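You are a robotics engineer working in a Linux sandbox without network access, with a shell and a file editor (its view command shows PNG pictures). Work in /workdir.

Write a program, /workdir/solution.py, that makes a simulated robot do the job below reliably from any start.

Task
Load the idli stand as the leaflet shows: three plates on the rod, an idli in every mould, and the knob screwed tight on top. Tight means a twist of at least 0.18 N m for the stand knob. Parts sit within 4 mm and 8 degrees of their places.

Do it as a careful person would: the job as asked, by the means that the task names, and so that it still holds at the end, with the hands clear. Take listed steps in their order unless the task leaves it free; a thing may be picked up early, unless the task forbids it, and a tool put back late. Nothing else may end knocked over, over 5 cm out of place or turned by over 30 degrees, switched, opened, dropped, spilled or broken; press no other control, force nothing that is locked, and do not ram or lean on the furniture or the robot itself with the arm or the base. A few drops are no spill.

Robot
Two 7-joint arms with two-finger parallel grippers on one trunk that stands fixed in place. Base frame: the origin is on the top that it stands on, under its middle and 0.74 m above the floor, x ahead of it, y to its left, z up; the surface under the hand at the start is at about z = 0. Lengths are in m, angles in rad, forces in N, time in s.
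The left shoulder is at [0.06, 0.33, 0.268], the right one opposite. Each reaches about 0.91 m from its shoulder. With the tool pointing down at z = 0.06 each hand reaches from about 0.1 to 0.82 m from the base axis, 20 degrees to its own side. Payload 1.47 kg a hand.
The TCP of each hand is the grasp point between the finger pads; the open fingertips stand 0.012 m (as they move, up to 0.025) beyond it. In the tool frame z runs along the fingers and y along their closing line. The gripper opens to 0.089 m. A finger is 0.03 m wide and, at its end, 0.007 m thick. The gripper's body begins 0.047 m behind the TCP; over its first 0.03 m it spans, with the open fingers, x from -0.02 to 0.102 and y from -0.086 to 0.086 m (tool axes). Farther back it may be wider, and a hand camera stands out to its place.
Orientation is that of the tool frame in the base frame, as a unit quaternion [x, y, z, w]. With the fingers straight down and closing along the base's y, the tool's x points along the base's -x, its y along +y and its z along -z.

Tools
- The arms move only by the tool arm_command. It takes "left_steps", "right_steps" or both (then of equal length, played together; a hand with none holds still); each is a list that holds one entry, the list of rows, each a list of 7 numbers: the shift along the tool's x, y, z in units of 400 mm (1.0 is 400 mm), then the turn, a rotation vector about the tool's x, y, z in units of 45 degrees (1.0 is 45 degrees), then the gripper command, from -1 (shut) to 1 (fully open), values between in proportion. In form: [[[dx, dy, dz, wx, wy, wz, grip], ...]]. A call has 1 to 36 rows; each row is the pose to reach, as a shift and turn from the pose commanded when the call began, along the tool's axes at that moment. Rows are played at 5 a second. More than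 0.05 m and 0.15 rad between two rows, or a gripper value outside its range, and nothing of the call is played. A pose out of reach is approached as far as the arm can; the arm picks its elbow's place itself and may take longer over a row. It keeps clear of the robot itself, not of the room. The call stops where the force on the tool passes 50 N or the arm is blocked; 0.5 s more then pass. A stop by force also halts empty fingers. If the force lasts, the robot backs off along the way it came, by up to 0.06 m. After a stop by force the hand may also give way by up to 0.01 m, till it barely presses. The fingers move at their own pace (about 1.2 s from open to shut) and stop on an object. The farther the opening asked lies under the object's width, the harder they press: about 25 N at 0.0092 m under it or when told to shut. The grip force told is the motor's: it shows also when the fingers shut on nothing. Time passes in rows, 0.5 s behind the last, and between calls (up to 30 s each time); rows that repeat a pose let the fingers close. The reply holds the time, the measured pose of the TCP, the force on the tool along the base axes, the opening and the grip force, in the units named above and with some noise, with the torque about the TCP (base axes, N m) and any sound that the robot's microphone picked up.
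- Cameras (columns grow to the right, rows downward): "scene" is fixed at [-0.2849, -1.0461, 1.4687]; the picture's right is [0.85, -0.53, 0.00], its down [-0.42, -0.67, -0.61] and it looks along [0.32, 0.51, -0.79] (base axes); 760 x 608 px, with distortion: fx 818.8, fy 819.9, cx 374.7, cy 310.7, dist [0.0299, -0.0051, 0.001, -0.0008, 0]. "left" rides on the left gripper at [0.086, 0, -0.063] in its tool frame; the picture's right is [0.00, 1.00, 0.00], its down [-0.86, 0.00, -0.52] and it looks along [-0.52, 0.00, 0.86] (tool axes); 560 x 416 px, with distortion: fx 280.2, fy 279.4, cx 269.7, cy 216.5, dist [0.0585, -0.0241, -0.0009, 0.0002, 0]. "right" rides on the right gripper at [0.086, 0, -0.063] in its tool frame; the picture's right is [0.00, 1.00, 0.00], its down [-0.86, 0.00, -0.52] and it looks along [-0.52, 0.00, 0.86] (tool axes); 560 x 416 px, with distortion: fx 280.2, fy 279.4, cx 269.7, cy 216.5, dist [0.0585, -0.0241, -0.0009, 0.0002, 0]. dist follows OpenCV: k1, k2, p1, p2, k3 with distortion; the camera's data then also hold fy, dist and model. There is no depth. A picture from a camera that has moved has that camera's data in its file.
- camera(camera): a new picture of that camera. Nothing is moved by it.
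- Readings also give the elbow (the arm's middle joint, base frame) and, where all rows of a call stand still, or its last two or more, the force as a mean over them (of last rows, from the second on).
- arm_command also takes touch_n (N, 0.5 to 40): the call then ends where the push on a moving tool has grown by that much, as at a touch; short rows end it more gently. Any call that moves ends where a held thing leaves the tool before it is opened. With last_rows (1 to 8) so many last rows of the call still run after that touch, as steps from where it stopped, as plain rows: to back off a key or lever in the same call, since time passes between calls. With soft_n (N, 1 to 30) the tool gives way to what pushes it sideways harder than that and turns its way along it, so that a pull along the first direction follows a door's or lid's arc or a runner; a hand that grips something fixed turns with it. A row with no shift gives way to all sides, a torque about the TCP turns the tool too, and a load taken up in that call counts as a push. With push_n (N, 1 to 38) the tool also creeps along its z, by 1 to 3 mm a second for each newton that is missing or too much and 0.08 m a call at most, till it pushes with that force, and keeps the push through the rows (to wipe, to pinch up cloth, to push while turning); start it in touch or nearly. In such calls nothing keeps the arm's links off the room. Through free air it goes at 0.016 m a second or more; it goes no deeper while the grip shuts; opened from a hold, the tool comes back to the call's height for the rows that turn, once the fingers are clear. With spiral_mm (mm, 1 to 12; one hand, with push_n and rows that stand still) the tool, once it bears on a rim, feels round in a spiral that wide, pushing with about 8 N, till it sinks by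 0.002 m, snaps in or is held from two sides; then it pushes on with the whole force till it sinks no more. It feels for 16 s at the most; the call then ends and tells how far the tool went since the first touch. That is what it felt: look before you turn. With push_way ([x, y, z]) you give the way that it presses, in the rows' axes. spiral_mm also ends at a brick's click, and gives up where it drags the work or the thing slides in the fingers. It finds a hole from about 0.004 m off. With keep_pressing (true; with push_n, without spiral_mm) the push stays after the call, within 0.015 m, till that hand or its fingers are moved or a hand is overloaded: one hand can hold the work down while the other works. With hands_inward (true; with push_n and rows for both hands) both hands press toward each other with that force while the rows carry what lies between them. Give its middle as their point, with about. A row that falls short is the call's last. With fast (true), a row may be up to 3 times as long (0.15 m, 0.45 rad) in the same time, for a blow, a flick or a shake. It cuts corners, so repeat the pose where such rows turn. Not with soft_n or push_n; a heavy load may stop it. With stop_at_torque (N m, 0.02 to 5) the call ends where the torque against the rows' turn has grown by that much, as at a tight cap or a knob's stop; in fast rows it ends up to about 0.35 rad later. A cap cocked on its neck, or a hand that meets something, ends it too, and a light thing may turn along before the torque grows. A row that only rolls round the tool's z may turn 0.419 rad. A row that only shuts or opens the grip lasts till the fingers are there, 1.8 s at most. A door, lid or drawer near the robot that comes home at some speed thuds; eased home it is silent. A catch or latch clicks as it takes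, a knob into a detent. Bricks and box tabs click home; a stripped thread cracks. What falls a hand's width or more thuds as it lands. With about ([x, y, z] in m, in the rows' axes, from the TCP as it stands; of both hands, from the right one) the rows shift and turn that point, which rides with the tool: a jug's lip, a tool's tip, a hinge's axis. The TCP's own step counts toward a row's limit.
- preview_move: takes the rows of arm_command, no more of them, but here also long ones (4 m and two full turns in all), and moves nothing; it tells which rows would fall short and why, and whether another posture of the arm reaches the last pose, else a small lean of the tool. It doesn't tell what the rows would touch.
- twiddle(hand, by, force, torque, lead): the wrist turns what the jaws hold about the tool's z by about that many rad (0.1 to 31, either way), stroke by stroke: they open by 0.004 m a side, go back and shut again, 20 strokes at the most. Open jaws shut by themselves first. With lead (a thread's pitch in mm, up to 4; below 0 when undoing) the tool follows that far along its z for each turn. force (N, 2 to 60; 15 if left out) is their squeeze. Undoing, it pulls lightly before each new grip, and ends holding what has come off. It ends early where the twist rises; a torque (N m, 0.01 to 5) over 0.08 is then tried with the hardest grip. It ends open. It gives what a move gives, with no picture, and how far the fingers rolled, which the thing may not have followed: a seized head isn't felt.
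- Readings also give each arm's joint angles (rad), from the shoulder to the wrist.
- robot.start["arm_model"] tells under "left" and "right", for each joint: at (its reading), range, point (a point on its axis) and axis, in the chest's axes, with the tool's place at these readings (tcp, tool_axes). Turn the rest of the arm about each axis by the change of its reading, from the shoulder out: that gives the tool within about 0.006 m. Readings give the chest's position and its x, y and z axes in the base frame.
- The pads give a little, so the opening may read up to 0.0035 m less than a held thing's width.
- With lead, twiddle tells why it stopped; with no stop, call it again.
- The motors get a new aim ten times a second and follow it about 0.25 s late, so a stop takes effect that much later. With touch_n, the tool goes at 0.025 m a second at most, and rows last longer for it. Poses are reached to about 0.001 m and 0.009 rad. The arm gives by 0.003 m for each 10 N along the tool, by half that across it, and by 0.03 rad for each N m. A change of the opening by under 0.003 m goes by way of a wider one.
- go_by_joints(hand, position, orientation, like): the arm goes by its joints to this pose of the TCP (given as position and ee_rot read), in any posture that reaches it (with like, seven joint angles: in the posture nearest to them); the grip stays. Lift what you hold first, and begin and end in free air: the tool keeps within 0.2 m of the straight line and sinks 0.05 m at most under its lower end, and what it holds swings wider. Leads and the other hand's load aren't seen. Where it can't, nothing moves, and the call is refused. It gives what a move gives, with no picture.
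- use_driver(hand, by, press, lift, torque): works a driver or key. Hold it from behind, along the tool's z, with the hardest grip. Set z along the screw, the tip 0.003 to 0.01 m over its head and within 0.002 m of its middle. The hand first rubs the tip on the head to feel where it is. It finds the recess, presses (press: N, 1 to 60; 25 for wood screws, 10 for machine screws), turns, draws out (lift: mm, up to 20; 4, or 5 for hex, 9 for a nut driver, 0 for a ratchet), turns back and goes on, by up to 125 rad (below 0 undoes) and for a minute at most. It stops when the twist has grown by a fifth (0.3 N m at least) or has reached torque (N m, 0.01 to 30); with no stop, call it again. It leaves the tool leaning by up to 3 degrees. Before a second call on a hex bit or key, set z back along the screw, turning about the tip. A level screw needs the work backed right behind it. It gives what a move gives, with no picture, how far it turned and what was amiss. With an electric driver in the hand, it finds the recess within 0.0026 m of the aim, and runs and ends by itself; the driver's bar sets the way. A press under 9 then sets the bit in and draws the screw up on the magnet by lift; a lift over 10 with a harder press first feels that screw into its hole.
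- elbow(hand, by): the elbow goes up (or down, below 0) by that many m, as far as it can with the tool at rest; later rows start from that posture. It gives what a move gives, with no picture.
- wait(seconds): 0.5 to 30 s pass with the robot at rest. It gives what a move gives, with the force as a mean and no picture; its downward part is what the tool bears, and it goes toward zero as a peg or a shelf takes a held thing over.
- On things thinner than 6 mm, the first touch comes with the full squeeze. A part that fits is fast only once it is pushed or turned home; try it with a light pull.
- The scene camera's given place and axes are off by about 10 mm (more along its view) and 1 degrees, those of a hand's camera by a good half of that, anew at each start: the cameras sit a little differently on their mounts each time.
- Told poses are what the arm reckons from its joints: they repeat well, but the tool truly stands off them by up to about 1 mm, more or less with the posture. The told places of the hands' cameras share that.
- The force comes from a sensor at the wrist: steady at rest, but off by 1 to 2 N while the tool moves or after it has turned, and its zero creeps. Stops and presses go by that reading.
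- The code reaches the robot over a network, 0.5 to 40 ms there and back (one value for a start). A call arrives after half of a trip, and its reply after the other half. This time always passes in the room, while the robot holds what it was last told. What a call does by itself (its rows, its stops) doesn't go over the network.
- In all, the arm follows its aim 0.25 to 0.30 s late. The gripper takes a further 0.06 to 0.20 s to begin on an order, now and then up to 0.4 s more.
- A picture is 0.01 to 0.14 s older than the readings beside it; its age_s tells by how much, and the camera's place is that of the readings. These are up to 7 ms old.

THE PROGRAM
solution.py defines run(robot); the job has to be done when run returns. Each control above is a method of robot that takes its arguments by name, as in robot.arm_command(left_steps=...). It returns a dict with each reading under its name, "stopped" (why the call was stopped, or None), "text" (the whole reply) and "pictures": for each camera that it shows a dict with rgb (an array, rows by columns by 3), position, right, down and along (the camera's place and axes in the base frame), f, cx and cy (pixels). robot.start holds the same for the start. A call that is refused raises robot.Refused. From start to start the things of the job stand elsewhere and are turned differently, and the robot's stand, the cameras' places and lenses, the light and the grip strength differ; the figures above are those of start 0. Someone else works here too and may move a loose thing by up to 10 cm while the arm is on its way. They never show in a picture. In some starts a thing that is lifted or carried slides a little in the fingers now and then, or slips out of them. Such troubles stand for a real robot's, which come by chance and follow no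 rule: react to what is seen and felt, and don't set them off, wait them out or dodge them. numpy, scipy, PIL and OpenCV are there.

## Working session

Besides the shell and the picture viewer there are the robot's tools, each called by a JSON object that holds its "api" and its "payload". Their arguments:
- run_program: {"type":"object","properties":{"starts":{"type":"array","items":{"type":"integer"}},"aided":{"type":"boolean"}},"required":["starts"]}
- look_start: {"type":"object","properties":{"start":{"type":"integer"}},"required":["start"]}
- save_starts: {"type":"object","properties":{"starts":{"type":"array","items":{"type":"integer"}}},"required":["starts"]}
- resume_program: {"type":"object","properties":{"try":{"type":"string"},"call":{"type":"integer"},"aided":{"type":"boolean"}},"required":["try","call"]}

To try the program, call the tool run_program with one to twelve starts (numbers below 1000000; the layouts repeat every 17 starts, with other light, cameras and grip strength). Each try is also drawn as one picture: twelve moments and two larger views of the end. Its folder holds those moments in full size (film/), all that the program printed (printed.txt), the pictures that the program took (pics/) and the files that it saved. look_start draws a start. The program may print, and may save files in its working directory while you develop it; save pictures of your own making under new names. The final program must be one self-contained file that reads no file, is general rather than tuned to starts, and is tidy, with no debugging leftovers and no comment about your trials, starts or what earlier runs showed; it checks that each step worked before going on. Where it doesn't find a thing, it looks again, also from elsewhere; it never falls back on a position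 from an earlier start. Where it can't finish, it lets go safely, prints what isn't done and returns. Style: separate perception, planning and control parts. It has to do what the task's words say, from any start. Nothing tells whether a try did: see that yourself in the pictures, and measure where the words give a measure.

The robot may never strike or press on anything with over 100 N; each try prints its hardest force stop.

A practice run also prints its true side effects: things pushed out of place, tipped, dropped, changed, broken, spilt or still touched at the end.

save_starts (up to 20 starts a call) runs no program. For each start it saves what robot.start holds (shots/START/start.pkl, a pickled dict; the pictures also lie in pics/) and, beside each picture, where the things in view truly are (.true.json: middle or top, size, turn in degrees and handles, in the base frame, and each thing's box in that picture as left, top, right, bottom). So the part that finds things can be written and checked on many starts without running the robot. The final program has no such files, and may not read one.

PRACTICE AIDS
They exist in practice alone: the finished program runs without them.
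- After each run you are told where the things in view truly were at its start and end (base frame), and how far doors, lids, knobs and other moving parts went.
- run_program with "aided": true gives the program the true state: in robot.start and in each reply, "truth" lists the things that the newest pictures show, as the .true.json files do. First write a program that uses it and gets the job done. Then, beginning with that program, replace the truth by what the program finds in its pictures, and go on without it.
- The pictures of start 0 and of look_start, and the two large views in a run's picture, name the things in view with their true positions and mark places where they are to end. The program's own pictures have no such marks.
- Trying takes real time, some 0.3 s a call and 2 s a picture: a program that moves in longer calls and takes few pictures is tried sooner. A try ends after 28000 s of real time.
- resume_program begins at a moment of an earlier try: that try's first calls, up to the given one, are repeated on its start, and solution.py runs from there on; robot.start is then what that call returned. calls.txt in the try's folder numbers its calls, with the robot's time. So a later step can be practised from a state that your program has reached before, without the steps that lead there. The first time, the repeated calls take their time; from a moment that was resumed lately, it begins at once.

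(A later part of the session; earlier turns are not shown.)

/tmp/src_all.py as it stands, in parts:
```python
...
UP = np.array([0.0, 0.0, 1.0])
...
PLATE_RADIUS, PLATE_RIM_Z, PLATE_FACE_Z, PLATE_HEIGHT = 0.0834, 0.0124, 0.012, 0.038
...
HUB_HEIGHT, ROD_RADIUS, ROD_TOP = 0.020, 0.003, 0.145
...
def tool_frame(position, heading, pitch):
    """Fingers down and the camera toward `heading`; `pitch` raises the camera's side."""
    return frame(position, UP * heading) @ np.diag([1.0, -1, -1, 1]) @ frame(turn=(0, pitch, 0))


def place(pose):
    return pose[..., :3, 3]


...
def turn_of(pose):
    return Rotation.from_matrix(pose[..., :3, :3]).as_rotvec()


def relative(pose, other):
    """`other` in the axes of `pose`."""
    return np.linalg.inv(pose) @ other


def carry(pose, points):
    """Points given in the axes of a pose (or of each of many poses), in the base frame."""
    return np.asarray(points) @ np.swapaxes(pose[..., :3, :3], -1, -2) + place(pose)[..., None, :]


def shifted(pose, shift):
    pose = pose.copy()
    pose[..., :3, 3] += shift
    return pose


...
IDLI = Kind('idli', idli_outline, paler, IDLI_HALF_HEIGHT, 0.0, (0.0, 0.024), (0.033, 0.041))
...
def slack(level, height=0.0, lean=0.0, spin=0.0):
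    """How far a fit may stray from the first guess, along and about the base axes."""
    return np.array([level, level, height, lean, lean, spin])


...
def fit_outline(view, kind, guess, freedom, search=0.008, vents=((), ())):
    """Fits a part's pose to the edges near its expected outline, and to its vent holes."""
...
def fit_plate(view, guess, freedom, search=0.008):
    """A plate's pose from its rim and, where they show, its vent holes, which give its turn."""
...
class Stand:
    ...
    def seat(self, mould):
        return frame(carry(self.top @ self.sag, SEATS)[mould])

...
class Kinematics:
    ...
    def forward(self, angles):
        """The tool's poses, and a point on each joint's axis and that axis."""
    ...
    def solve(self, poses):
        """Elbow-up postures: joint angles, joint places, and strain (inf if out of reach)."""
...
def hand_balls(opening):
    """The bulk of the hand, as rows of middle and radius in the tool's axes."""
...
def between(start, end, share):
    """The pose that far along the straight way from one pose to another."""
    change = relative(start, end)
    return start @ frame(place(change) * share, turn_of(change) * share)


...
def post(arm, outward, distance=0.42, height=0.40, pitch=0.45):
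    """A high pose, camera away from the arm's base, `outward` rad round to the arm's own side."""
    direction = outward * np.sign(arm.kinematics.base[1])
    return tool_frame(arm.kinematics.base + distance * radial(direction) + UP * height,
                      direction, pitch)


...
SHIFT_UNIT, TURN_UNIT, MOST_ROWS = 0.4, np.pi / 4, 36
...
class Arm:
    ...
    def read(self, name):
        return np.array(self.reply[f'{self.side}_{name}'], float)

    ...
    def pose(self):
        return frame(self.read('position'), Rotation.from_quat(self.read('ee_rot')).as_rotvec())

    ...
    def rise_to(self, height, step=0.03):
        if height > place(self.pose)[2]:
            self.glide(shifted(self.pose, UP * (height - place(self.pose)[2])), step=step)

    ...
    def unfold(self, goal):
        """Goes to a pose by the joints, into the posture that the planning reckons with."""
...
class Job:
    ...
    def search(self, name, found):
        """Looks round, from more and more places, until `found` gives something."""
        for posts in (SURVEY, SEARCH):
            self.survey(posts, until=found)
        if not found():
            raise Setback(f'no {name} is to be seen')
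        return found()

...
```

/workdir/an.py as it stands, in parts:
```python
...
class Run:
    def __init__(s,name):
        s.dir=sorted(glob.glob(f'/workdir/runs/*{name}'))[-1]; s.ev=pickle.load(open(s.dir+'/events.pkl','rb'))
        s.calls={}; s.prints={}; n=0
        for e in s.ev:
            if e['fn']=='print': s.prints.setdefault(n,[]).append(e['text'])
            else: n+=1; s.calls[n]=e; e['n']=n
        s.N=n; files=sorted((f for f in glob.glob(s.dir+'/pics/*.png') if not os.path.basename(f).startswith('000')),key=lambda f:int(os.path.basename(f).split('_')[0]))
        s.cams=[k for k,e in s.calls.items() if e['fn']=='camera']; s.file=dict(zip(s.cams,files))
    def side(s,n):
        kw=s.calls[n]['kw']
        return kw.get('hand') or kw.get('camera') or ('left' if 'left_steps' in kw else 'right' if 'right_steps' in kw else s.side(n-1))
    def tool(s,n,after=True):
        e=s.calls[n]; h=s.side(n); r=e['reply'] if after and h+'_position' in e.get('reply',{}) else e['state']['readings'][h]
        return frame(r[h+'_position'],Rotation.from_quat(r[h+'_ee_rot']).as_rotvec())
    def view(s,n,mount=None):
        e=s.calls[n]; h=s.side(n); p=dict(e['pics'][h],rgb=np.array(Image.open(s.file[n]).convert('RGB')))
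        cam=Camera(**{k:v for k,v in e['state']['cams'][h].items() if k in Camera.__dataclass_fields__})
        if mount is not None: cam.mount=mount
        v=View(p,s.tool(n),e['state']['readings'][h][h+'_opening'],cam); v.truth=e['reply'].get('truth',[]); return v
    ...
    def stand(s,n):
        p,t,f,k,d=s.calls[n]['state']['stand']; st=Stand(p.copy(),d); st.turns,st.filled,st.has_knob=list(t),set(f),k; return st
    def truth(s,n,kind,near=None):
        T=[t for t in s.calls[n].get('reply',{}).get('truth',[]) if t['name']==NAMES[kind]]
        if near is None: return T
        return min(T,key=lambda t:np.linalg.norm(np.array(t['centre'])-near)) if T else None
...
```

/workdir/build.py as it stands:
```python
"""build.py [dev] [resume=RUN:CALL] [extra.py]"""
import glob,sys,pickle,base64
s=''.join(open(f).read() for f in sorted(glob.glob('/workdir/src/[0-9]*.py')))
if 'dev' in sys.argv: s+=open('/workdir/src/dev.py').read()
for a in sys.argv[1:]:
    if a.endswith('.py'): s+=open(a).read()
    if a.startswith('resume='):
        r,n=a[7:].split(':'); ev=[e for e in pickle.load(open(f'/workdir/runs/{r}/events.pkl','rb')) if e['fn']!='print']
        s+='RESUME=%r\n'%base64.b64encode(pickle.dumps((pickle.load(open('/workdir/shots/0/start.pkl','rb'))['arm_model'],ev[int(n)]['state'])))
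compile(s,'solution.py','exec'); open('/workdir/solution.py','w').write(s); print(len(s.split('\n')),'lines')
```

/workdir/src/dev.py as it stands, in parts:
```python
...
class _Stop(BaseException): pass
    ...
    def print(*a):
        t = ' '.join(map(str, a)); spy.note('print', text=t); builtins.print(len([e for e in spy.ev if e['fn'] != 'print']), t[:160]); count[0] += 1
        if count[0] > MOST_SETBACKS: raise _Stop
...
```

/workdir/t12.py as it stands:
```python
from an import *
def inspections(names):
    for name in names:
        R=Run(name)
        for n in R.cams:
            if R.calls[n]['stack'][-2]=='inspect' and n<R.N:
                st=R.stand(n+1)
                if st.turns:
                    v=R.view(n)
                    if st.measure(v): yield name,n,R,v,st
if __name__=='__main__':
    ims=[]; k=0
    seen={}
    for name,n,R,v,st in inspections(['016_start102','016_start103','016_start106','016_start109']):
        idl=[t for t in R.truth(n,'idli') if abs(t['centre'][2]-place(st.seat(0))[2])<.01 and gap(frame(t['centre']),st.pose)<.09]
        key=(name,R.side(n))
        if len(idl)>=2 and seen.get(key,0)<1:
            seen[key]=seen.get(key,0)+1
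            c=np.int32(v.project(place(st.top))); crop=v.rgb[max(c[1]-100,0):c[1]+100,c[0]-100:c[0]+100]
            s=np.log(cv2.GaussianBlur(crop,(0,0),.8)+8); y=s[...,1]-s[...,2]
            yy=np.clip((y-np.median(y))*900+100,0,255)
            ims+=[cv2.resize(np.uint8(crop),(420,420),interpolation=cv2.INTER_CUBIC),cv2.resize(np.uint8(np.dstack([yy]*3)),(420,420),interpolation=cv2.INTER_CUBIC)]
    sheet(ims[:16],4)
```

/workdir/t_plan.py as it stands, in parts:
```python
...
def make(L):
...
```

View /workdir/v/a.png

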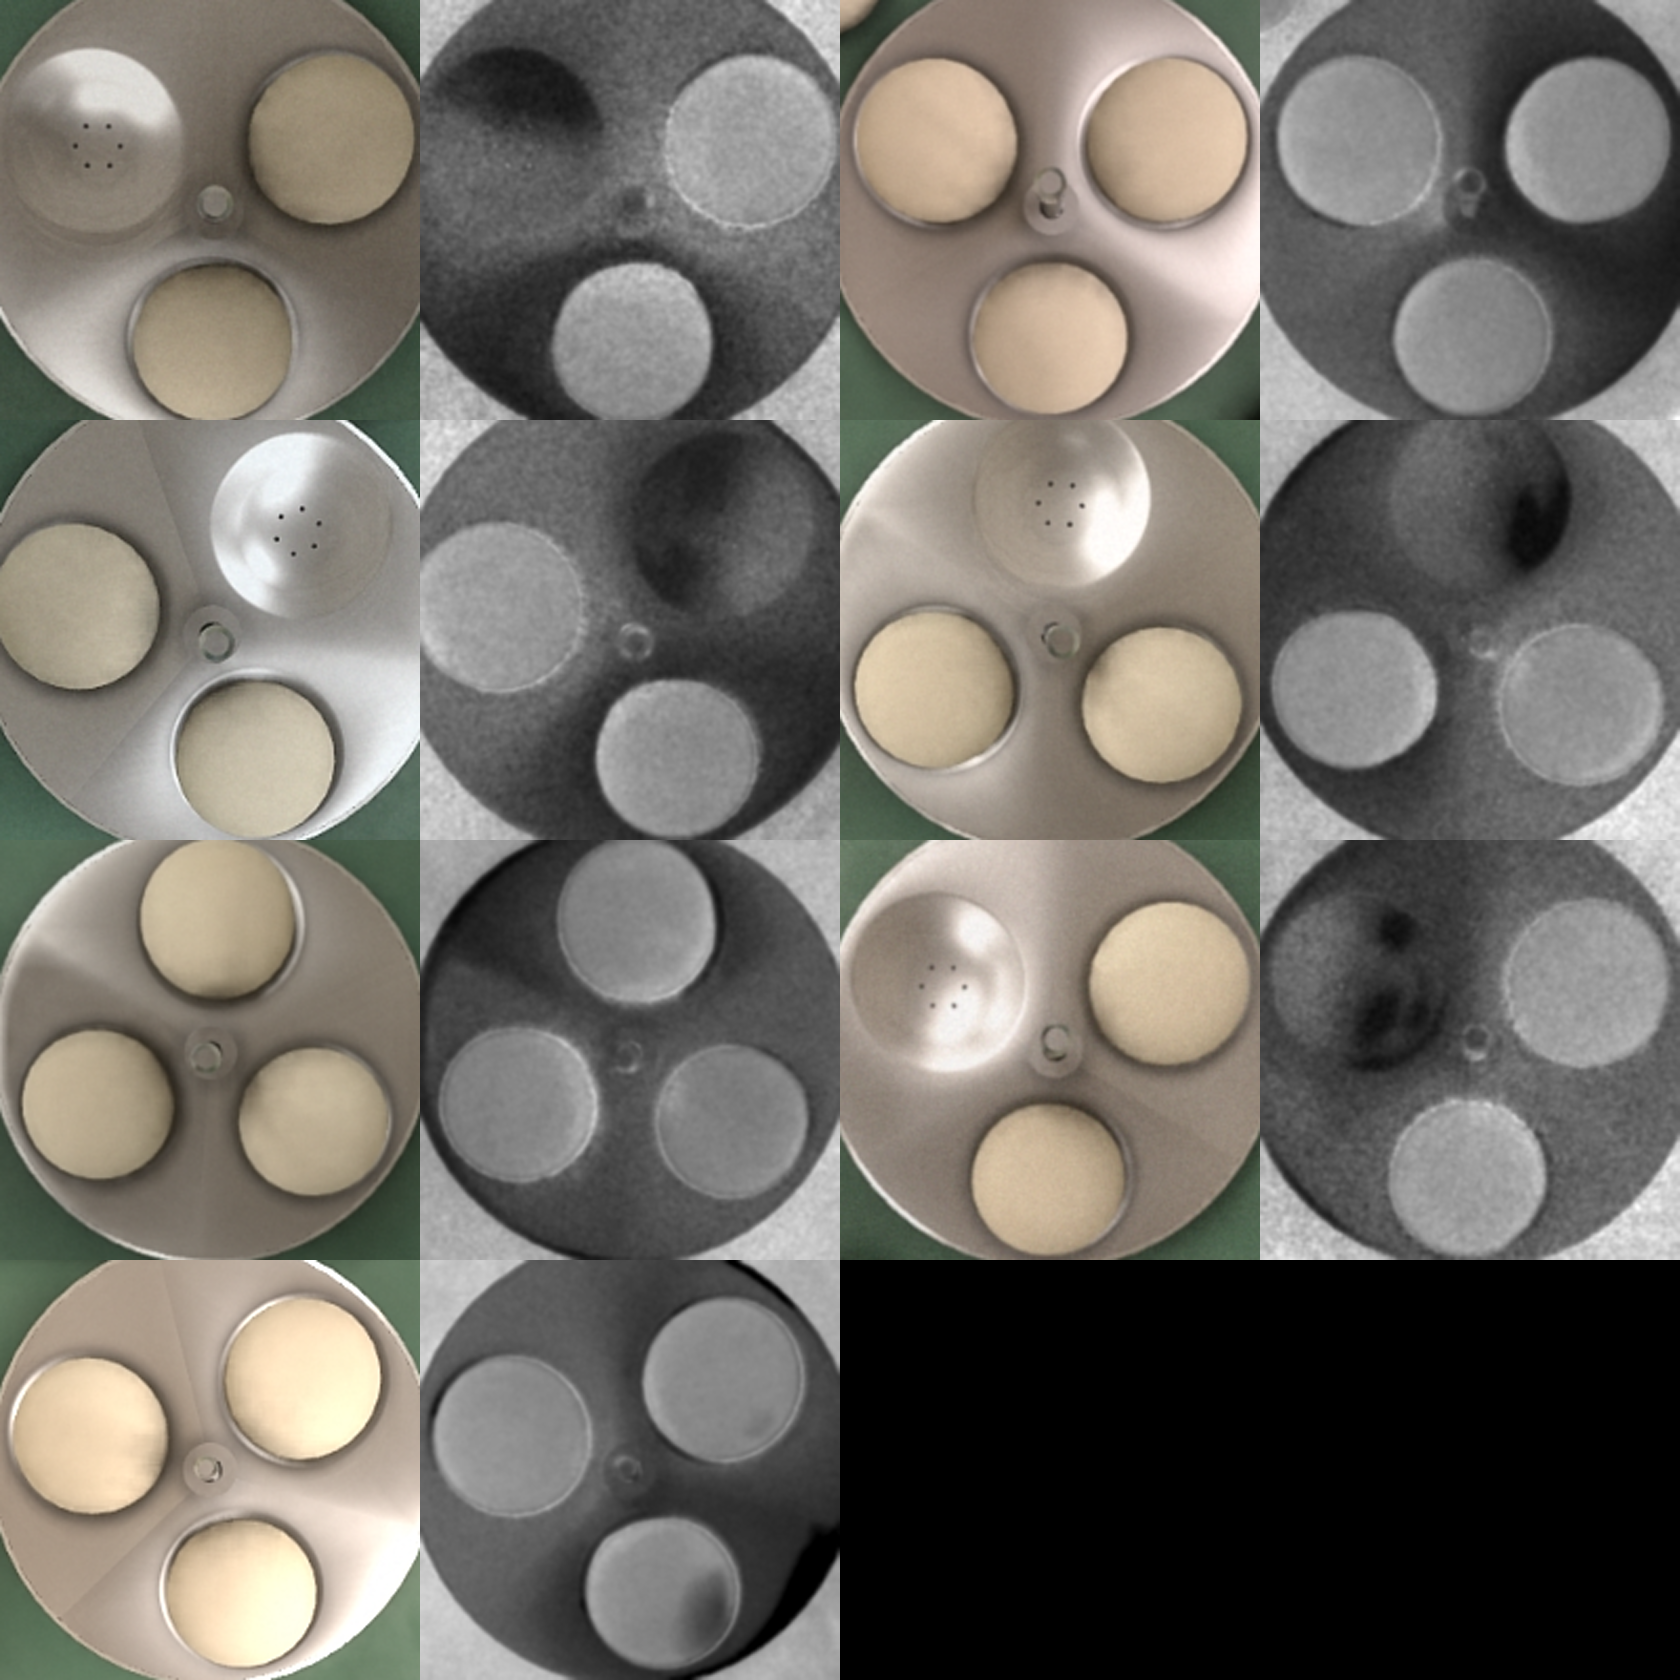

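```bash
cd /workdir && cat > /tmp/a.py <<'E'
from t12 import *
D=list(inspections(['016_start102','016_start103','016_start106','016_start109']+[os.path.basename(d) for d in glob.glob('runs/01[45]_*') if os.path.exists(d+'/events.pkl')]))
print(len(D))
CS={'paler':paler,'g-b':lambda s:4*(s[...,1]-s[...,2]),'g-1.1b':lambda s:4*(s[...,1]-1.1*s[...,2]),'g-.9b':lambda s:4*(s[...,1]-.9*s[...,2]),'rg-2b':lambda s:2*(s[...,0]+s[...,1]-2*s[...,2]),'g-1.05b':lambda s:4*(s[...,1]-1.05*s[...,2])}
for k,c in CS.items():
    K=replace(IDLI,contrast=c); M=[];Z=[];Er=[];F=[]
    for name,n,R,v,st in D:
        if name=='016_start102' and n>239: continue
        for m in range(3):
            t=R.truth(n,'idli',place(st.seat(m))); f=fit_outline(v,K,st.seat(m),slack(.02,.001),.018)
            if t and np.linalg.norm(t['centre']-place(st.seat(m)))<.01: M.append(f.match); Z.append((place(f.pose)-place(st.seat(m)))[2]*1e3); Er.append((place(f.pose)-t['centre'])[:2]*1e3)
            else: F.append(f.match)
    print(k,len(M),'match',np.percentile(M,[0,5,50]),'z',np.mean(Z).round(2),np.std(Z).round(2),'err',np.std(Er,0),np.abs(Er).max().round(2),'false',len(F),np.percentile(F,[50,95,100]))
E
python3 -c "import sys; sys.path.insert(0,'.'); exec(open('/tmp/a.py').read())"
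```

```text
82
paler 116 match [0.48 0.53 0.89] z -1.13 0.71 err [0.65 0.7 ] 2.22 false 103 [0.38 0.47 0.66]
g-b 116 match [0.86 0.92 0.98] z -1.07 0.27 err [0.61 0.63] 2.19 false 103 [0.22 0.34 0.45]
g-1.1b 116 match [0.52 0.6  0.78] z 1.36 0.53 err [0.93 0.83] 2.42 false 103 [0.27 0.47 0.53]
g-.9b 116 match [0.69 0.78 0.97] z -1.34 0.44 err [0.64 0.66] 2.24 false 103 [0.34 0.42 0.48]
rg-2b 116 match [0.86 0.94 0.98] z -1.15 0.31 err [0.62 0.63] 2.26 false 103 [0.22 0.38 0.47]
g-1.05b 116 match [0.72 0.77 0.89] z -0.08 0.57 err [0.71 0.67] 2.08 false 103 [0.23 0.44 0.5 ]
```

```bash
cd /workdir && cat > /tmp/a.py <<'E'
from an import *
R=Run('016_start109'); T=R.tool(262); st=R.stand(262); b=hand_balls(.07); P=carry(T,b[:,:3])
print('stand in tool',place(relative(T,shifted(st.pose,UP*ROD_TOP)))*1e3, place(relative(T,shifted(st.top,UP*PLATE_HEIGHT)))*1e3)
print(R.calls[262]['reply']['stopped'])
for name in ('016_start102','016_start103','016_start106','016_start109'):
    R=Run(name); o=[]
    for n,e in R.calls.items():
        if e['stack'][-5:-4]==['seat_idli'] and 'lower' in e['stack'] or ('seat_idli' in e['stack'] and 'lower' in e['stack']):
            h=R.side(n); hold=e['state']['loads'][h][1]; T=R.tool(n); st=R.stand(n); f0=e['state']['readings'][h][h+'_contact_force']
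            o.append(f"{n}:{(place(T@hold)[2]-place(st.seat(0))[2])*1e3:.1f}/p{np.degrees(np.arcsin(T[2,0])):.0f}/F{e['reply'][h+'_contact_force'][2]:.1f}{'T' if e['reply']['stopped'] else ''}")
    print(name,' '.join(o))
E
python3 -c "import sys; sys.path.insert(0,'.'); exec(open('/tmp/a.py').read())"
```

```text
stand in tool [ 23.86 -23.09 -46.82] [ 33.58 -23.     1.2 ]
stopped in row 7 (right hand): the force on the tool changed by as much as was asked; the commanded pose now lies on the row's line, as far along as the tool got
016_start102 102:3.6/p-0/F0.1T 121:3.0/p-1/F0.6T 142:3.2/p0/F0.7T 181:1.8/p-0/F0.1T 201:2.9/p0/F0.3T 227:5.9/p-22/F0.2T 319:4.6/p-0/F0.0T 336:0.1/p0/F0.5T 389:8.1/p0/F0.2T 405:1.8/p0/F0.8T
016_start103 98:2.9/p0/F0.6T 115:3.9/p0/F0.2T 133:3.3/p0/F0.8T 174:3.5/p-0/F-0.2T 190:2.7/p-0/F0.3T 211:9.1/p-12/F-0.7T 256:4.5/p12/F0.3T 273:4.9/p21/F0.6T 291:6.0/p-30/F1.4T
016_start106 94:3.0/p-0/F0.4T 138:4.0/p-0/F0.5T 157:3.9/p1/F0.7T 238:3.6/p0/F0.6T 258:2.7/p0/F0.2T 277:5.6/p-11/F0.2T 322:3.3/p0/F0.6T 340:5.9/p-22/F0.5T 357:5.8/p12/F0.8T
016_start109 95:2.7/p-1/F0.3T 116:2.8/p12/F-0.1T 133:6.6/p-29/F0.2T 173:2.4/p0/F0.4T 191:2.9/p12/F0.0T 208:13.6/p-11/F0.6T 294:6.2/p0/F0.6T
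```

```bash
cd /workdir && cat t10.py; python3 t10.py 016_start103 340 420 | cut -c1-150
```

```text
from an import *
R=Run(sys.argv[1]); a,b=int(sys.argv[2]),int(sys.argv[3])
for n in range(a,min(b,R.N)+1):
    k=R.truth(n,'knob'); p=R.truth(n,'plate',np.array([.3,0,.2])); l=R.line(n).split(' '); r=R.calls[n]['reply']; h=R.side(n)
    if R.calls[n]['fn']=='camera': print(*l); continue
    print(l[0],l[2].split('/')[-1],*l[4:],'M',r[h+'_moment'][:2],'k',k and (k[0]['centre'][2],k[0]['yaw']),'p',p and (*p['centre'][:2],p['yaw']))
340 nudge p291.2,-167.4,175.0 h-98/0 o31.6 F2,1,-0 Mz0.00 M [0.1, -0.2] k (0.151, 124.0) p (0.291, -0.166, -147.0)
341 set_fingers p291.1,-167.6,175.0 h-98/0 o43.6 F-0,0,-0 Mz0.00 M [-0.01, -0.02] k (0.151, 124.0) p (0.291, -0.166, -147.0)
342 roll p290.7,-167.1,175.0 h172/-0 o43.6 F-0,-0,0 Mz0.00 M [0.03, -0.03] k (0.151, 124.0) p (0.291, -0.166, -147.0)
343 set_fingers p290.6,-167.0,174.9 h172/-0 o31.6 F-2,0,0 Mz0.01 M [-0.03, -0.03] k (0.151, 124.0) p (0.291, -0.166, -147.0)
344 nudge p290.7,-166.9,174.9 h172/-0 o31.6 F-6,-3,11 Mz0.00 M [-0.13, 0.1] k (0.151, 124.0) p (0.291, -0.166, -147.0)
345 roll p292.2,-167.3,173.7 h-98/0 o31.6 F-2,-4,8 Mz0.02 M [-0.02, -0.09] k (0.151, -146.0) p (0.292, -0.166, -147.0)
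346 nudge p291.7,-167.3,173.7 h-98/0 o31.6 F2,-2,-0 Mz-0.03 M [0.03, -0.26] k (0.151, -146.0) p (0.292, -0.166, -148.0)
347 set_fingers p290.4,-167.5,173.9 h-98/0 o43.6 F-0,-0,-0 Mz0.00 M [0.07, -0.02] k (0.151, -146.0) p (0.291, -0.166, -147.0)
348 roll p291.4,-167.1,174.0 h172/0 o43.6 F-0,-0,-0 Mz0.01 M [0.03, -0.03] k (0.151, -146.0) p (0.291, -0.166, -147.0)
349 set_fingers p291.5,-166.8,174.3 h172/0 o31.6 F0,2,0 Mz0.02 M [0.06, -0.02] k (0.151, -146.0) p (0.291, -0.166, -147.0)
350 nudge p291.6,-166.7,174.3 h172/0 o31.6 F-5,-2,12 Mz0.03 M [-0.06, 0.07] k (0.151, -146.0) p (0.291, -0.166, -147.0)
351 roll p292.0,-166.3,173.3 h-98/0 o31.6 F-2,-1,9 Mz0.03 M [0.02, -0.13] k (0.15, -56.0) p (0.292, -0.165, -148.0)
352 nudge p291.6,-166.6,173.3 h-98/0 o31.6 F2,1,-0 Mz0.01 M [0.08, -0.24] k (0.15, -56.0) p (0.292, -0.166, -148.0)
353 set_fingers p291.6,-167.1,173.7 h-98/0 o43.6 F0,0,-0 Mz0.00 M [-0.02, 0.03] k (0.15, -56.0) p (0.291, -0.166, -148.0)
354 roll p290.4,-167.6,172.4 h172/-0 o43.6 F0,-0,0 Mz0.00 M [0.05, 0.04] k (0.15, -56.0) p (0.291, -0.166, -148.0)
355 set_fingers p290.6,-167.1,172.9 h172/-0 o31.6 F-0,0,0 Mz0.03 M [0.03, -0.06] k (0.15, -56.0) p (0.291, -0.167, -148.0)
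356 nudge p290.6,-167.2,173.0 h172/-0 o31.6 F-4,-3,10 Mz0.02 M [-0.05, 0.04] k (0.15, -56.0) p (0.291, -0.166, -148.0)
357 roll p291.0,-167.4,171.7 h-98/0 o31.6 F-2,-2,9 Mz0.03 M [-0.04, 0.08] k (0.149, 35.0) p (0.291, -0.166, -148.0)
358 nudge p291.0,-167.4,171.7 h-98/0 o31.6 F0,-0,0 Mz0.03 M [0.01, 0.06] k (0.149, 34.0) p (0.291, -0.166, -148.0)
359 set_fingers p291.0,-167.5,171.6 h-98/0 o43.6 F-0,0,0 Mz0.00 M [-0.01, -0.02] k (0.149, 34.0) p (0.291, -0.166, -148.0)
360 roll p290.6,-167.3,173.0 h172/-0 o43.6 F0,0,0 Mz-0.01 M [-0.02, 0.02] k (0.149, 34.0) p (0.291, -0.166, -148.0)
361 set_fingers p290.7,-167.1,173.2 h172/0 o31.6 F0,1,0 Mz0.02 M [0.02, 0.03] k (0.149, 34.0) p (0.291, -0.166, -148.0)
362 nudge p290.7,-167.1,173.2 h172/-0 o31.6 F-5,-3,12 Mz0.02 M [-0.03, 0.11] k (0.149, 34.0) p (0.291, -0.166, -148.0)
363 roll p290.8,-166.9,173.0 h139/-0 o31.6 F0,0,1 Mz-0.08 STOP stopped in row 5 (right hand): the torque grew by the amount asked; the commanded pose 
364 nudge p290.8,-167.2,174.1 h139/-0 o31.6 F0,0,-8 Mz-0.01 M [0.0, 0.01] k (0.15, 1.0) p (0.291, -0.167, -148.0)
365 set_fingers p291.2,-166.9,174.0 h139/-0 o43.6 F0,0,-0 Mz0.00 M [-0.01, 0.03] k (0.149, 1.0) p (0.291, -0.166, -148.0)
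366 roll p291.3,-167.2,175.8 h172/-0 o43.6 F-0,-0,0 Mz0.00 M [0.03, -0.05] k (0.149, 1.0) p (0.291, -0.166, -148.0)
367 R screw_knob/knob_height PIC
368 set_fingers p291.3,-167.2,175.9 h172/-0 o31.6 F0,-0,0 Mz0.02 M [0.01, 0.01] k (0.149, 1.0) p (0.291, -0.166, -148.0)
369 nudge p292.3,-166.2,175.8 h172/0 o31.6 F-5,-4,18 Mz-0.02 M [-0.11, 0.12] k (0.149, 1.0) p (0.293, -0.165, -148.0)
370 roll p292.3,-166.2,175.7 h169/0 o31.6 F-4,-4,18 Mz0.13 M [-0.16, 0.01] k (0.149, -1.0) p (0.293, -0.165, -148.0)
371 roll p292.4,-166.2,175.5 h166/0 o31.6 F-4,-4,18 Mz0.15 M [-0.19, -0.03] k (0.149, -5.0) p (0.293, -0.165, -148.0)
372 roll p292.4,-166.2,175.3 h162/0 o31.6 F-3,-4,18 Mz0.16 M [-0.19, 0.09] k (0.149, -8.0) p (0.293, -0.165, -148.0)
373 roll p292.7,-166.2,174.8 h159/0 o31.6 F-4,-4,18 Mz0.18 M [-0.24, 0.08] k (0.149, -10.0) p (0.293, -0.165, -148.0)
374 roll p292.8,-166.2,174.5 h155/1 o31.6 F-4,-4,18 Mz0.20 M [-0.23, 0.07] k (0.149, -13.0) p (0.293, -0.165, -148.0)
375 roll p292.8,-166.3,174.4 h152/0 o31.6 F-3,-4,16 Mz0.22 M [-0.16, 0.12] k (0.149, -15.0) p (0.293, -0.165, -148.0)
376 roll p292.8,-166.3,174.2 h149/0 o31.6 F-3,-4,16 Mz0.24 M [-0.2, 0.08] k (0.149, -18.0) p (0.293, -0.165, -148.0)
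377 roll p293.0,-166.2,174.0 h145/0 o32.0 F-4,-1,16 Mz0.28 M [-0.07, 0.1] k (0.149, -21.0) p (0.293, -0.165, -149.0)
378 roll p292.8,-166.1,173.3 h142/0 o32.0 F-2,0,13 Mz0.21 M [-0.04, 0.01] k (0.149, -23.0) p (0.293, -0.165, -149.0)
379 roll p293.2,-165.9,172.9 h138/0 o32.0 F-1,-4,14 Mz0.23 M [-0.11, 0.08] k (0.149, -23.0) p (0.293, -0.165, -149.0)
380 roll p293.0,-166.0,172.4 h135/0 o32.0 F-0,-2,11 Mz0.18 M [-0.06, 0.07] k (0.149, -24.0) p (0.293, -0.165, -149.0)
381 roll p293.2,-166.1,172.0 h131/-0 o31.6 F-0,-2,11 Mz0.28 M [-0.07, 0.01] k (0.149, -24.0) p (0.293, -0.165, -149.0)
382 roll p293.0,-165.9,171.5 h128/-0 o31.6 F1,-1,9 Mz0.26 M [-0.07, -0.05] k (0.149, -25.0) p (0.293, -0.165, -149.0)
383 roll p292.8,-166.0,171.4 h124/-0 o31.6 F-0,-1,9 Mz0.22 M [-0.03, -0.04] k (0.149, -27.0) p (0.293, -0.165, -151.0)
384 roll p292.5,-166.0,171.1 h121/-0 o31.6 F-0,-2,9 Mz0.26 M [0.05, -0.11] k (0.149, -30.0) p (0.292, -0.165, -153.0)
385 roll p292.4,-166.3,171.0 h117/-1 o31.6 F0,-2,9 Mz0.23 M [-0.01, -0.02] k (0.149, -33.0) p (0.292, -0.165, -155.0)
386 roll p292.1,-166.4,170.8 h114/-0 o31.6 F0,-1,9 Mz0.27 M [-0.04, 0.01] k (0.149, -35.0) p (0.292, -0.165, -157.0)
387 roll p292.2,-166.1,170.7 h111/-1 o31.6 F-2,1,8 Mz0.18 M [0.1, -0.16] k (0.149, -38.0) p (0.292, -0.165, -160.0)
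388 roll p292.2,-166.5,170.5 h107/-0 o31.6 F0,1,8 Mz0.32 M [-0.01, 0.17] k (0.149, -41.0) p (0.292, -0.165, -162.0)
389 roll p292.6,-166.6,170.1 h104/-1 o31.6 F0,1,7 Mz0.21 M [0.08, -0.16] k (0.149, -44.0) p (0.293, -0.165, -165.0)
390 roll p292.1,-166.2,169.9 h101/-1 o31.6 F-1,-0,8 Mz0.20 M [-0.07, -0.03] k (0.149, -47.0) p (0.292, -0.165, -167.0)
391 roll p292.4,-166.9,169.7 h97/-0 o32.0 F-1,-2,8 Mz0.24 M [-0.06, -0.08] k (0.149, -50.0) p (0.292, -0.165, -170.0)
392 roll p292.2,-166.3,169.6 h93/-0 o32.0 F1,-0,8 Mz0.24 M [-0.02, -0.03] k (0.149, -53.0) p (0.292, -0.165, -173.0)
393 roll p291.9,-166.6,169.5 h90/-0 o32.0 F3,0,5 Mz0.14 M [-0.12, 0.06] k (0.149, -56.0) p (0.292, -0.166, -176.0)
394 roll p291.5,-166.3,169.4 h87/-1 o32.0 F0,-0,6 Mz0.21 M [-0.08, 0.12] k (0.149, -58.0) p (0.292, -0.165, -178.0)
395 roll p291.6,-166.7,169.3 h83/-1 o32.0 F-0,-1,7 Mz0.26 M [-0.05, 0.17] k (0.149, -61.0) p (0.292, -0.166, 179.0)
396 nudge p290.6,-168.1,172.2 h83/-0 o32.0 F0,0,-2 Mz0.00 M [-0.04, -0.01] k (0.152, -61.0) p (0.291, -0.167, 179.0)
397 set_fingers p291.2,-166.9,176.5 h83/-0 o44.4 F-0,0,-0 Mz0.00 M [-0.01, -0.04] k (0.149, -62.0) p (0.29, -0.167, 178.0)
398 roll p290.5,-167.9,171.9 h172/-0 o44.4 F-0,-0,0 Mz-0.01 M [0.06, -0.02] k (0.149, -62.0) p (0.29, -0.167, 178.0)
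399 set_fingers p290.5,-167.9,171.6 h172/0 o32.0 F-1,1,1 Mz0.02 M [-0.11, -0.09] k (0.149, -62.0) p (0.29, -0.167, 178.0)
400 nudge p291.0,-167.7,171.8 h172/0 o32.0 F-4,-3,9 Mz0.06 M [-0.12, 0.09] k (0.149, -62.0) p (0.29, -0.167, 178.0)
401 roll p291.9,-167.5,171.6 h162/0 o32.0 F1,1,0 Mz0.00 STOP stopped in row 2 (right hand): the torque grew by the amount asked; the commanded pose is
402 nudge p291.8,-167.5,172.7 h162/0 o32.0 F0,0,-8 Mz0.00 M [-0.03, 0.04] k (0.15, -71.0) p (0.291, -0.167, 170.0)
403 set_fingers p291.3,-167.5,172.6 h162/0 o43.6 F0,0,-0 Mz0.00 M [-0.03, 0.04] k (0.149, -71.0) p (0.292, -0.166, 170.0)
404 roll p291.7,-166.8,175.6 h172/0 o43.6 F0,0,0 Mz0.00 M [-0.03, 0.02] k (0.149, -71.0) p (0.292, -0.166, 170.0)
405 R screw_knob/knob_height PIC
406 set_fingers p291.7,-167.0,176.0 h172/0 o31.6 F0,-2,1 Mz-0.03 M [-0.02, 0.09] k (0.149, -71.0) p (0.292, -0.166, 170.0)
407 nudge p293.2,-165.5,176.1 h172/1 o31.6 F-6,-3,20 Mz0.00 M [-0.17, 0.15] k (0.149, -71.0) p (0.294, -0.165, 170.0)
408 roll p293.5,-165.8,175.0 h169/1 o31.6 F-5,-3,19 Mz0.17 M [-0.16, 0.11] k (0.149, -71.0) p (0.294, -0.165, 170.0)
409 roll p293.8,-165.8,174.1 h166/0 o32.0 F-1,-2,16 Mz0.24 M [-0.1, 0.07] k (0.149, -71.0) p (0.294, -0.165, 170.0)
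410 roll p294.1,-165.7,173.2 h162/1 o32.0 F0,-4,15 Mz0.26 M [-0.12, 0.01] k (0.149, -71.0) p (0.294, -0.165, 170.0)
411 roll p293.8,-165.6,172.9 h159/1 o32.0 F1,-3,13 Mz0.24 M [-0.13, -0.03] k (0.149, -72.0) p (0.294, -0.165, 170.0)
412 roll p293.8,-165.6,172.4 h155/1 o31.6 F-2,-3,13 Mz0.25 M [-0.2, 0.01] k (0.149, -72.0) p (0.294, -0.165, 170.0)
413 roll p293.6,-165.6,172.0 h152/0 o31.6 F-1,-0,11 Mz0.31 M [-0.04, 0.07] k (0.149, -72.0) p (0.293, -0.165, 169.0)
414 roll p293.8,-165.7,171.6 h149/0 o31.6 F-1,-0,11 Mz0.34 M [-0.13, -0.02] k (0.149, -73.0) p (0.294, -0.165, 169.0)
415 nudge p290.5,-167.7,172.1 h148/0 o31.6 F-0,0,-2 Mz0.00 M [-0.01, -0.04] k (0.149, -74.0) p (0.29, -0.167, 168.0)
416 set_fingers p291.4,-167.1,175.9 h148/0 o43.6 F0,0,0 Mz0.00 M [-0.02, 0.03] k (0.149, -74.0) p (0.292, -0.166, 168.0)
417 set_fingers p291.4,-167.1,175.8 h148/0 o55.6 F0,0,0 Mz0.00 M [-0.01, 0.01] k (0.149, -74.0) p (0.292, -0.166, 168.0)
418 rise_to p291.4,-167.6,224.6 h148/0 o55.6 F0,0,-1 Mz0.00 M [-0.03, 0.01] k (0.149, -74.0) p (0.292, -0.166, 168.0)
419 travel p372.3,-553.1,274.7 h-7/-19 o55.6 F0,0,-0 Mz-0.01 M [-0.02, 0.03] k (0.149, -74.0) p (0.292, -0.166, 168.0)
420 travel p269.0,-694.1,399.8 h-60/-26 o55.6 F0,0,-0 Mz-0.02 M [-0.01, 0.04] k (0.149, -74.0) p (0.292, -0.166, 168.0)
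```

```bash
cd /workdir
cat > /tmp/probe.py <<'E'
def run(robot):
    import pickle
    job=Job(robot); rng=np.random.default_rng(1); out=[]
    for arm in sorted(job.arms, key=lambda arm: -abs(place(arm.pose)[1])):
        arm.rise_to(.355); arm.unfold(post(arm,1.05,.5))
    for arm,other in (job.arms,job.arms[::-1]):
        s=np.sign(arm.kinematics.base[1])
        arm.unfold(post(arm,-.6,.45,.36,.2))
        for k in range(170):
            p=np.array([rng.uniform(0.0,.3),-s*rng.uniform(-.1,.33),rng.uniform(.03,.3)])
            T=tool_frame(p,-s*1.0+rng.uniform(-2.2,2.2),rng.choice([0,.54,.54,-.38]))
            if np.isinf(arm.kinematics.solve(T[None])[2][0]): continue
            W=[between(arm.pose,T,(i+1)/30) for i in range(30)]
            rows=[[*map(float,place(relative(arm.pose,w))/.4),*map(float,turn_of(relative(arm.pose,w))/TURN_UNIT),1.0] for w in W]
            try: r=robot.preview_move(**{arm.side+'_steps':[rows]})
            except robot.Refused as e: r={'text':'REFUSED '+str(e)}
            out.append((arm.side,arm.angles,other.angles,W,r['text']))
        arm.unfold(post(arm,1.05,.5))
    pickle.dump(out,open('probe.pkl','wb')); print(len(out))
E
python3 build.py /tmp/probe.py
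```

```text
1876 lines
```

{"api": "run_program", "payload": {"starts": [0], "aided": true}}

```text
start 0: the program ran to its end; ended at 40 s after 334 calls; force stops 0; side effects: none; picture: runs/017_start0/film.png
truly, at the start (base frame, m): idli stand foot middle [0.268, -0.02, 0.072], turned -90.0 degrees; idli plate middle [0.208, 0.181, 0.019], turned -87.0 degrees; frozen idli middle [0.303, -0.144, 0.015], turned -125.0 degrees; frozen idli middle [0.222, -0.345, 0.017], turned -17.0 degrees; frozen idli middle [0.121, -0.448, 0.013], turned -23.0 degrees; idli plate middle [0.501, 0.182, 0.019], turned -34.0 degrees; frozen idli middle [0.402, -0.497, 0.013], turned -97.0 degrees; frozen idli middle [0.282, -0.486, 0.013], turned 162.0 degrees; idli plate middle [0.332, 0.44, 0.019], turned 45.0 degrees; frozen idli middle [0.268, -0.246, 0.017], turned 95.0 degrees; frozen idli middle [0.358, -0.252, 0.017], turned -118.0 degrees; frozen idli middle [0.396, -0.368, 0.017], turned -90.0 degrees; stand knob middle [0.426, -0.087, 0.015], turned -158.0 degrees; steel tray middle [0.318, -0.29, 0.005], turned -90.0 degrees; idli stand leaflet middle [0.603, -0.165, 0.133], turned -92.0 degrees
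truly, at the end (base frame, m): idli stand foot middle [0.268, -0.02, 0.072], turned -90.0 degrees; idli plate middle [0.208, 0.181, 0.019], turned -87.0 degrees; frozen idli middle [0.303, -0.144, 0.015], turned -125.0 degrees; frozen idli middle [0.222, -0.345, 0.017], turned -17.0 degrees; frozen idli middle [0.121, -0.448, 0.013], turned -23.0 degrees; idli plate middle [0.501, 0.182, 0.019], turned -34.0 degrees; frozen idli middle [0.402, -0.497, 0.013], turned -97.0 degrees; frozen idli middle [0.112, -0.091, 0.013], turned 107.0 degrees; frozen idli middle [0.282, -0.486, 0.013], turned 162.0 degrees; idli plate middle [0.332, 0.44, 0.019], turned 45.0 degrees; frozen idli middle [0.268, -0.246, 0.017], turned 95.0 degrees; frozen idli middle [0.358, -0.252, 0.017], turned -118.0 degrees; frozen idli middle [0.396, -0.368, 0.017], turned -90.0 degrees; stand knob middle [0.426, -0.087, 0.015], turned -158.0 degrees; star die middle [0.268, 0.94, 0.026], turned -90.0 degrees; parts holder middle [0.308, 0.94, 0.02], turned -90.0 degrees
326
```

```bash
cd /workdir && cat > /tmp/a.py <<'E'
from t_common import *
import re,collections
O=pickle.load(open('runs/017_start0/probe.pkl','rb'))
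c=collections.Counter(); ex={}
for s,q,qo,W,t in O:
    k=re.sub(r'[-\d.]+','#',t); k=re.sub(r'(#, )+','',k)[:130]; c[k]+=1; ex[k]=t
for k,n in c.most_common(7): print(n,ex[k][:330])
E
python3 -c "import sys; sys.path.insert(0,'.'); exec(open('/tmp/a.py').read())"
```

```text
205 every row is in reach
49 right hand would fall short: row 22, 23, 24, 25, 26, 27, 28, 29, 30 (row 22: the arm would meet the other arm; short by 0.007 m and 0.017 rad; no clear posture reaches the last pose from here)
45 left hand would fall short: row 22, 23, 24, 25, 26, 27, 28, 29, 30 (row 22: the arm would meet the other arm; short by 0.018 m and 0.105 rad; no clear posture reaches the last pose from here)
17 left hand would fall short: row 29, 30 (row 29: the arm would meet the robot's body; short by 0.013 m and 0.035 rad; no clear posture reaches the last pose from here; it does with the tool turned by [0.175, 0.122, 0.14] rad about the base axes)
9 right hand would fall short: row 26, 27, 28, 29, 30 (row 26: the arm would meet the robot's body; short by 0.007 m and 0.017 rad; no clear posture reaches the last pose from here)
1 left hand would fall short: row 23, 24, 25, 26, 27, 28, 29, 30 (row 23: the arm would meet the other arm; short by 0.013 m and 0.035 rad; another posture of the arm reaches the last pose)
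```

```bash
cd /workdir && cat > t13.py <<'E'
from t_plan import *
import re
O=pickle.load(open('runs/017_start0/probe.pkl','rb')); job=make(0); A={a.side:a for a in job.arms}
def seg(P,a,b):
    s=b-a; t=np.clip((P-a)@s/(s@s),0,1)[...,None]; return np.linalg.norm(P-a-t*s,axis=-1)
D=[]
for s,q,qo,W,t in O:
    m=re.search(r'\(row (\d+): the arm would meet the (\w+)',t)
    if m: D.append((m[2],s,qo,W[int(m[1])-1])); D.append(('ok',s,qo,W[max(int(m[1])-3,0)]))
    else: D.append(('ok',s,qo,W[-1]))
if __name__=='__main__':
  res={}
  for kind,s,qo,T in D:
    a=A[s]; o=A['left' if s=='right' else 'right']; J=o.kinematics.forward(qo[None])[1][0]; ch=[o.kinematics.base,*J[[1,2,3,5,6]]]
    j=a.kinematics.solve(T[None])[1][0]
    P=np.r_[carry(T,[(0,0,0),(0,0,-.06),(0,0,-.12),(0,0,-.2),(.094,0,-.083),(0,.07,-.056),(0,-.07,-.056)]),j[[5]],[(j[5]+j[3])/2]]
    d=np.min([seg(P,x,y) for x,y in zip(ch,ch[1:])],axis=0); b=hand_balls(.089); B=carry(T,b[:,:3])
    db=(np.min([seg(B,x,y) for x,y in zip(ch,ch[1:])],axis=0)-b[:,3]).min()
    dm=seg(P,UP*0,UP*.11); dm=np.minimum(dm,seg(P,UP*.11,np.array([-.17,0,1.])))
    res.setdefault(kind,[]).append((d[[0,1,2,3,7,8]].min(),db,dm[[0,1,2,3,7,8]].min()))
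    if kind=='robot': print('body',place(T)*1e3//1,dm*1e3//1)
    if kind=='other' and len(res[kind])%5==0: print('other',place(T)*1e3//1,d*1e3//1)
  for k,v in res.items(): print(k,len(v),'\n',np.percentile(v,[0,5,50,95,100],axis=0).T*1e3//1)
  print(J)
E
python3 t13.py
```

```text
other [ 267. -140.  117.] [281. 253. 225. 186. 319. 240. 286. 220. 328.]
other [ 161. -228.  117.] [144. 162. 180. 205. 248. 136. 206. 228. 317.]
other [ 223. -193.  226.] [213. 202. 193. 188. 178. 144. 266. 193. 282.]
body [ 51.   6. 187.] [ 65.  80. 103. 138.  97.  27. 145. 219. 376.]
body [ 38.  23. 222.] [ 63.  62.  69.  87. 111.  13. 131. 169. 341.]
other [ 291. -232.  216.] [251. 220. 193. 159. 292. 239. 227. 153. 257.]
body [ 77.  53. 166.] [101.  92.  83.  71.  19. 105. 126. 124. 278.]
body [ 51.  11. 156.] [ 60.  71.  81.  96. 135.  19. 138. 139. 277.]
body [ 65. -57. 137.] [ 89.  91.  98. 113. 131. 160.  23.  69. 122.]
body [100. -72. 105.] [122. 101.  82.  57. 183. 134. 113.  93. 202.]
body [ 59.  -5. 163.] [ 68.  62.  66.  84. 118.  26. 128. 170. 323.]
other [ 188. -232.  191.] [162. 181. 200. 223. 144. 139. 235. 264. 375.]
body [ 54.  14. 301.] [ 90.  71.  53.  30. 151.  87. 112.  95. 271.]
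body [ 84.  56. 151.] [106.  95.  84.  70.  17. 108. 127. 116. 264.]
other [ 108. -139.  280.] [192. 194. 204. 227. 162. 258. 133. 266. 373.]
body [ 29. -62. 153.] [ 72.  79.  96. 126. 132. 147.  16. 132. 251.]
body [ 62.  35. 146.] [ 77.  82.  92. 112. 119.  12. 150. 197. 354.]
body [ 92. -17. 142.] [ 98.  81.  64.  42. 164. 116.  99.  79. 221.]
body [ 93. -37. 158.] [107.  90.  73.  50. 172. 127. 100.  78. 219.]
other [ 158. -124.  172.] [228. 211. 190. 157. 115. 219. 228. 199. 336.]
body [77. 69. 70.] [104. 107. 116. 129.  34. 145. 106. 185. 304.]
body [125.   0.  50.] [125.  96.  73.  49. 172. 131. 108.  85. 186.]
body [ 67.  58. 196.] [101.  81.  61.  35. 161.  96. 118.  87. 253.]
other [ 246. -272.  296.] [196. 208. 222. 241. 206. 143. 274. 260. 363.]
body [ 63.  68. 268.] [114.  92.  70.  43. 171. 115. 117.  84. 255.]
other [ 194. -158.  317.] [213. 197. 181. 160. 238. 138. 262. 219. 382.]
body [ 31.  32. 286.] [ 71.  78.  87. 102. 128. 147.   9.  77. 179.]
body [ 24. -24. 116.] [ 34.  43.  52.  65. 137.  67.  92. 126. 268.]
other [141. 195. 121.] [156. 156. 156. 149. 110. 119. 211. 200. 322.]
other [207. 155. 213.] [228. 207. 181. 147. 263. 260. 169. 193. 335.]
other [185. 143. 188.] [224. 226. 221. 215. 145. 262. 207. 261. 381.]
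body [  4.  30. 233.] [ 40.  60.  87. 126. 140.  47. 120. 156. 290.]
other [205. 163. 194.] [221. 206. 186. 160. 249. 269. 151. 217. 353.]
other [214. 143. 207.] [242. 230. 212. 189. 134. 248. 234. 235. 364.]
body [ 79.  44. 160.] [ 98.  87.  80.  80. 148.  49. 150.  44. 159.]
other [123. 148. 134.] [191. 193. 195. 183. 122. 237. 168. 245. 368.]
body [ 36. -38.  59.] [ 52.  81. 118. 168.  21. 101. 110. 178. 289.]
other [121. 110. 250.] [226. 216. 207. 195. 122. 238. 217. 252. 407.]
body [ 48.   6. 156.] [ 56.  58.  69.  93. 108.  14. 126.  64. 147.]
body [ 62. -37.  97.] [ 71.  90. 115. 150. 172. 145.  67. 166. 260.]
other [ 29. 177. 270.] [150. 154. 164. 184. 102. 111. 209. 250. 403.]
other [122. 102. 276.] [230. 196. 162. 118. 247. 243. 169. 155. 327.]
body [ 48. -59. 190.] [ 85.  86.  92. 109. 111. 153.  25. 134. 257.]
body [85. -2. 85.] [ 85.  89.  99. 113. 146. 156.  26. 143. 249.]
other [116. 157. 298.] [173. 162. 152. 139. 239. 212. 132. 196. 361.]
other 95 
 [[118. 142. 169. 203. 218.]
 [ 56.  78. 107. 128. 134.]
 [ 92. 149. 198. 245. 287.]]
ok 326 
 [[117. 167. 231. 404. 454.]
 [ 58. 102. 163. 330. 386.]
 [ 33.  76. 203. 291. 337.]]
robot 26 
 [[194. 216. 315. 367. 393.]
 [134. 157. 237. 309. 317.]
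 [ 30.  34.  61.  85. 104.]]
[[0.06 0.33 0.27]
 [0.06 0.33 0.27]
 [0.02 0.26 0.55]
 [0.05 0.31 0.56]
 [0.22 0.61 0.59]
 [0.22 0.61 0.59]
 [0.28 0.71 0.54]]
```

```bash
cd /workdir && cat > t14.py <<'E'
from an import *
for name in sys.argv[1:]:
    R=Run(name); o=[]
    for n in R.cams:
        h=R.side(n); ld=R.calls[n]['state']['loads'].get(h)
        if ld and ld[0]=='plate':
            v=R.view(n); g=v.tool@ld[1]; f=fit_plate(v,g,slack(0.004,0.004,0.1)); d=relative(g,f.pose); s=[x for x in R.calls[n]['stack'] if x in('thread_plate','feel_for_rod','seat_plate')][-1:]
            o.append(f"{n}{s[0][0] if s else ''}:{f.in_view:.1f}/{f.match:.2f}/v{len(f.vents[0])}/d{np.linalg.norm(place(d))*1e3:.1f}/a{np.degrees(np.linalg.norm(turn_of(d))):.0f}")
    print(name,' '.join(o))
E
python3 t14.py 016_start102 016_start103 016_start106 016_start109
```

```text
016_start102 45t:0.7/1.00/v11/d0.7/a0 47t:0.7/0.87/v11/d0.4/a0 49t:0.7/0.94/v11/d0.2/a0 54f:0.7/0.92/v11/d0.2/a0 58f:0.7/0.94/v11/d0.6/a1 64s:0.7/1.00/v11/d0.1/a0 153t:0.7/1.00/v18/d0.5/a0 155t:0.7/0.92/v18/d0.1/a0 157t:0.7/0.94/v18/d0.1/a0 163s:0.7/0.90/v18/d0.4/a3 238t:0.7/1.00/v12/d0.1/a0 241t:0.7/0.05/v0/d3.1/a3 243t:0.7/0.10/v0/d5.1/a3 248f:0.7/0.08/v0/d7.8/a5 252f:0.7/0.09/v0/d7.3/a5 258f:0.7/0.08/v0/d8.0/a6 264f:0.7/0.06/v0/d8.0/a7 270f:0.7/0.12/v0/d3.6/a3 276f:0.7/0.06/v0/d5.5/a4 281f:0.7/0.06/v0/d6.4/a4 286:0.7/0.03/v0/d2.2/a3
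016_start103 46t:0.7/1.00/v12/d0.1/a0 49t:0.7/0.89/v12/d0.1/a0 52t:0.7/0.92/v12/d0.2/a0 58s:0.7/1.00/v12/d0.2/a0 145t:0.7/1.00/v12/d0.4/a0 148t:0.7/1.00/v12/d0.2/a0 150t:0.7/0.94/v12/d0.1/a0 156s:0.7/1.00/v12/d0.2/a0 225t:0.7/1.00/v18/d0.2/a0 228t:0.7/1.00/v18/d0.4/a0 231t:0.7/0.86/v17/d0.2/a0 235s:0.7/0.92/v17/d0.1/a0
016_start106 48t:0.7/1.00/v12/d0.5/a0 50t:0.7/0.94/v12/d0.3/a0 52t:0.7/0.95/v12/d0.3/a0 56s:0.7/1.00/v12/d0.4/a0 169t:0.7/1.00/v12/d0.3/a0 173:0.7/1.00/v12/d0.2/a0 204t:0.7/1.00/v12/d0.4/a0 208t:0.7/0.73/v12/d0.1/a0 211t:0.7/0.88/v12/d0.2/a0 217s:0.7/1.00/v12/d0.8/a2 290t:0.7/1.00/v12/d0.3/a0 293t:0.7/0.94/v12/d0.4/a0 296t:0.7/0.97/v12/d0.3/a0 302s:0.7/1.00/v12/d0.2/a0
016_start109 45t:0.7/1.00/v6/d0.4/a0 47t:0.7/0.78/v6/d0.5/a0 49t:0.7/0.80/v6/d0.0/a0 55s:0.7/1.00/v6/d0.3/a0 145t:0.7/1.00/v12/d0.6/a1 147t:0.7/0.67/v12/d0.2/a0 149t:0.7/0.89/v12/d0.3/a0 155s:0.7/1.00/v12/d0.1/a0
```

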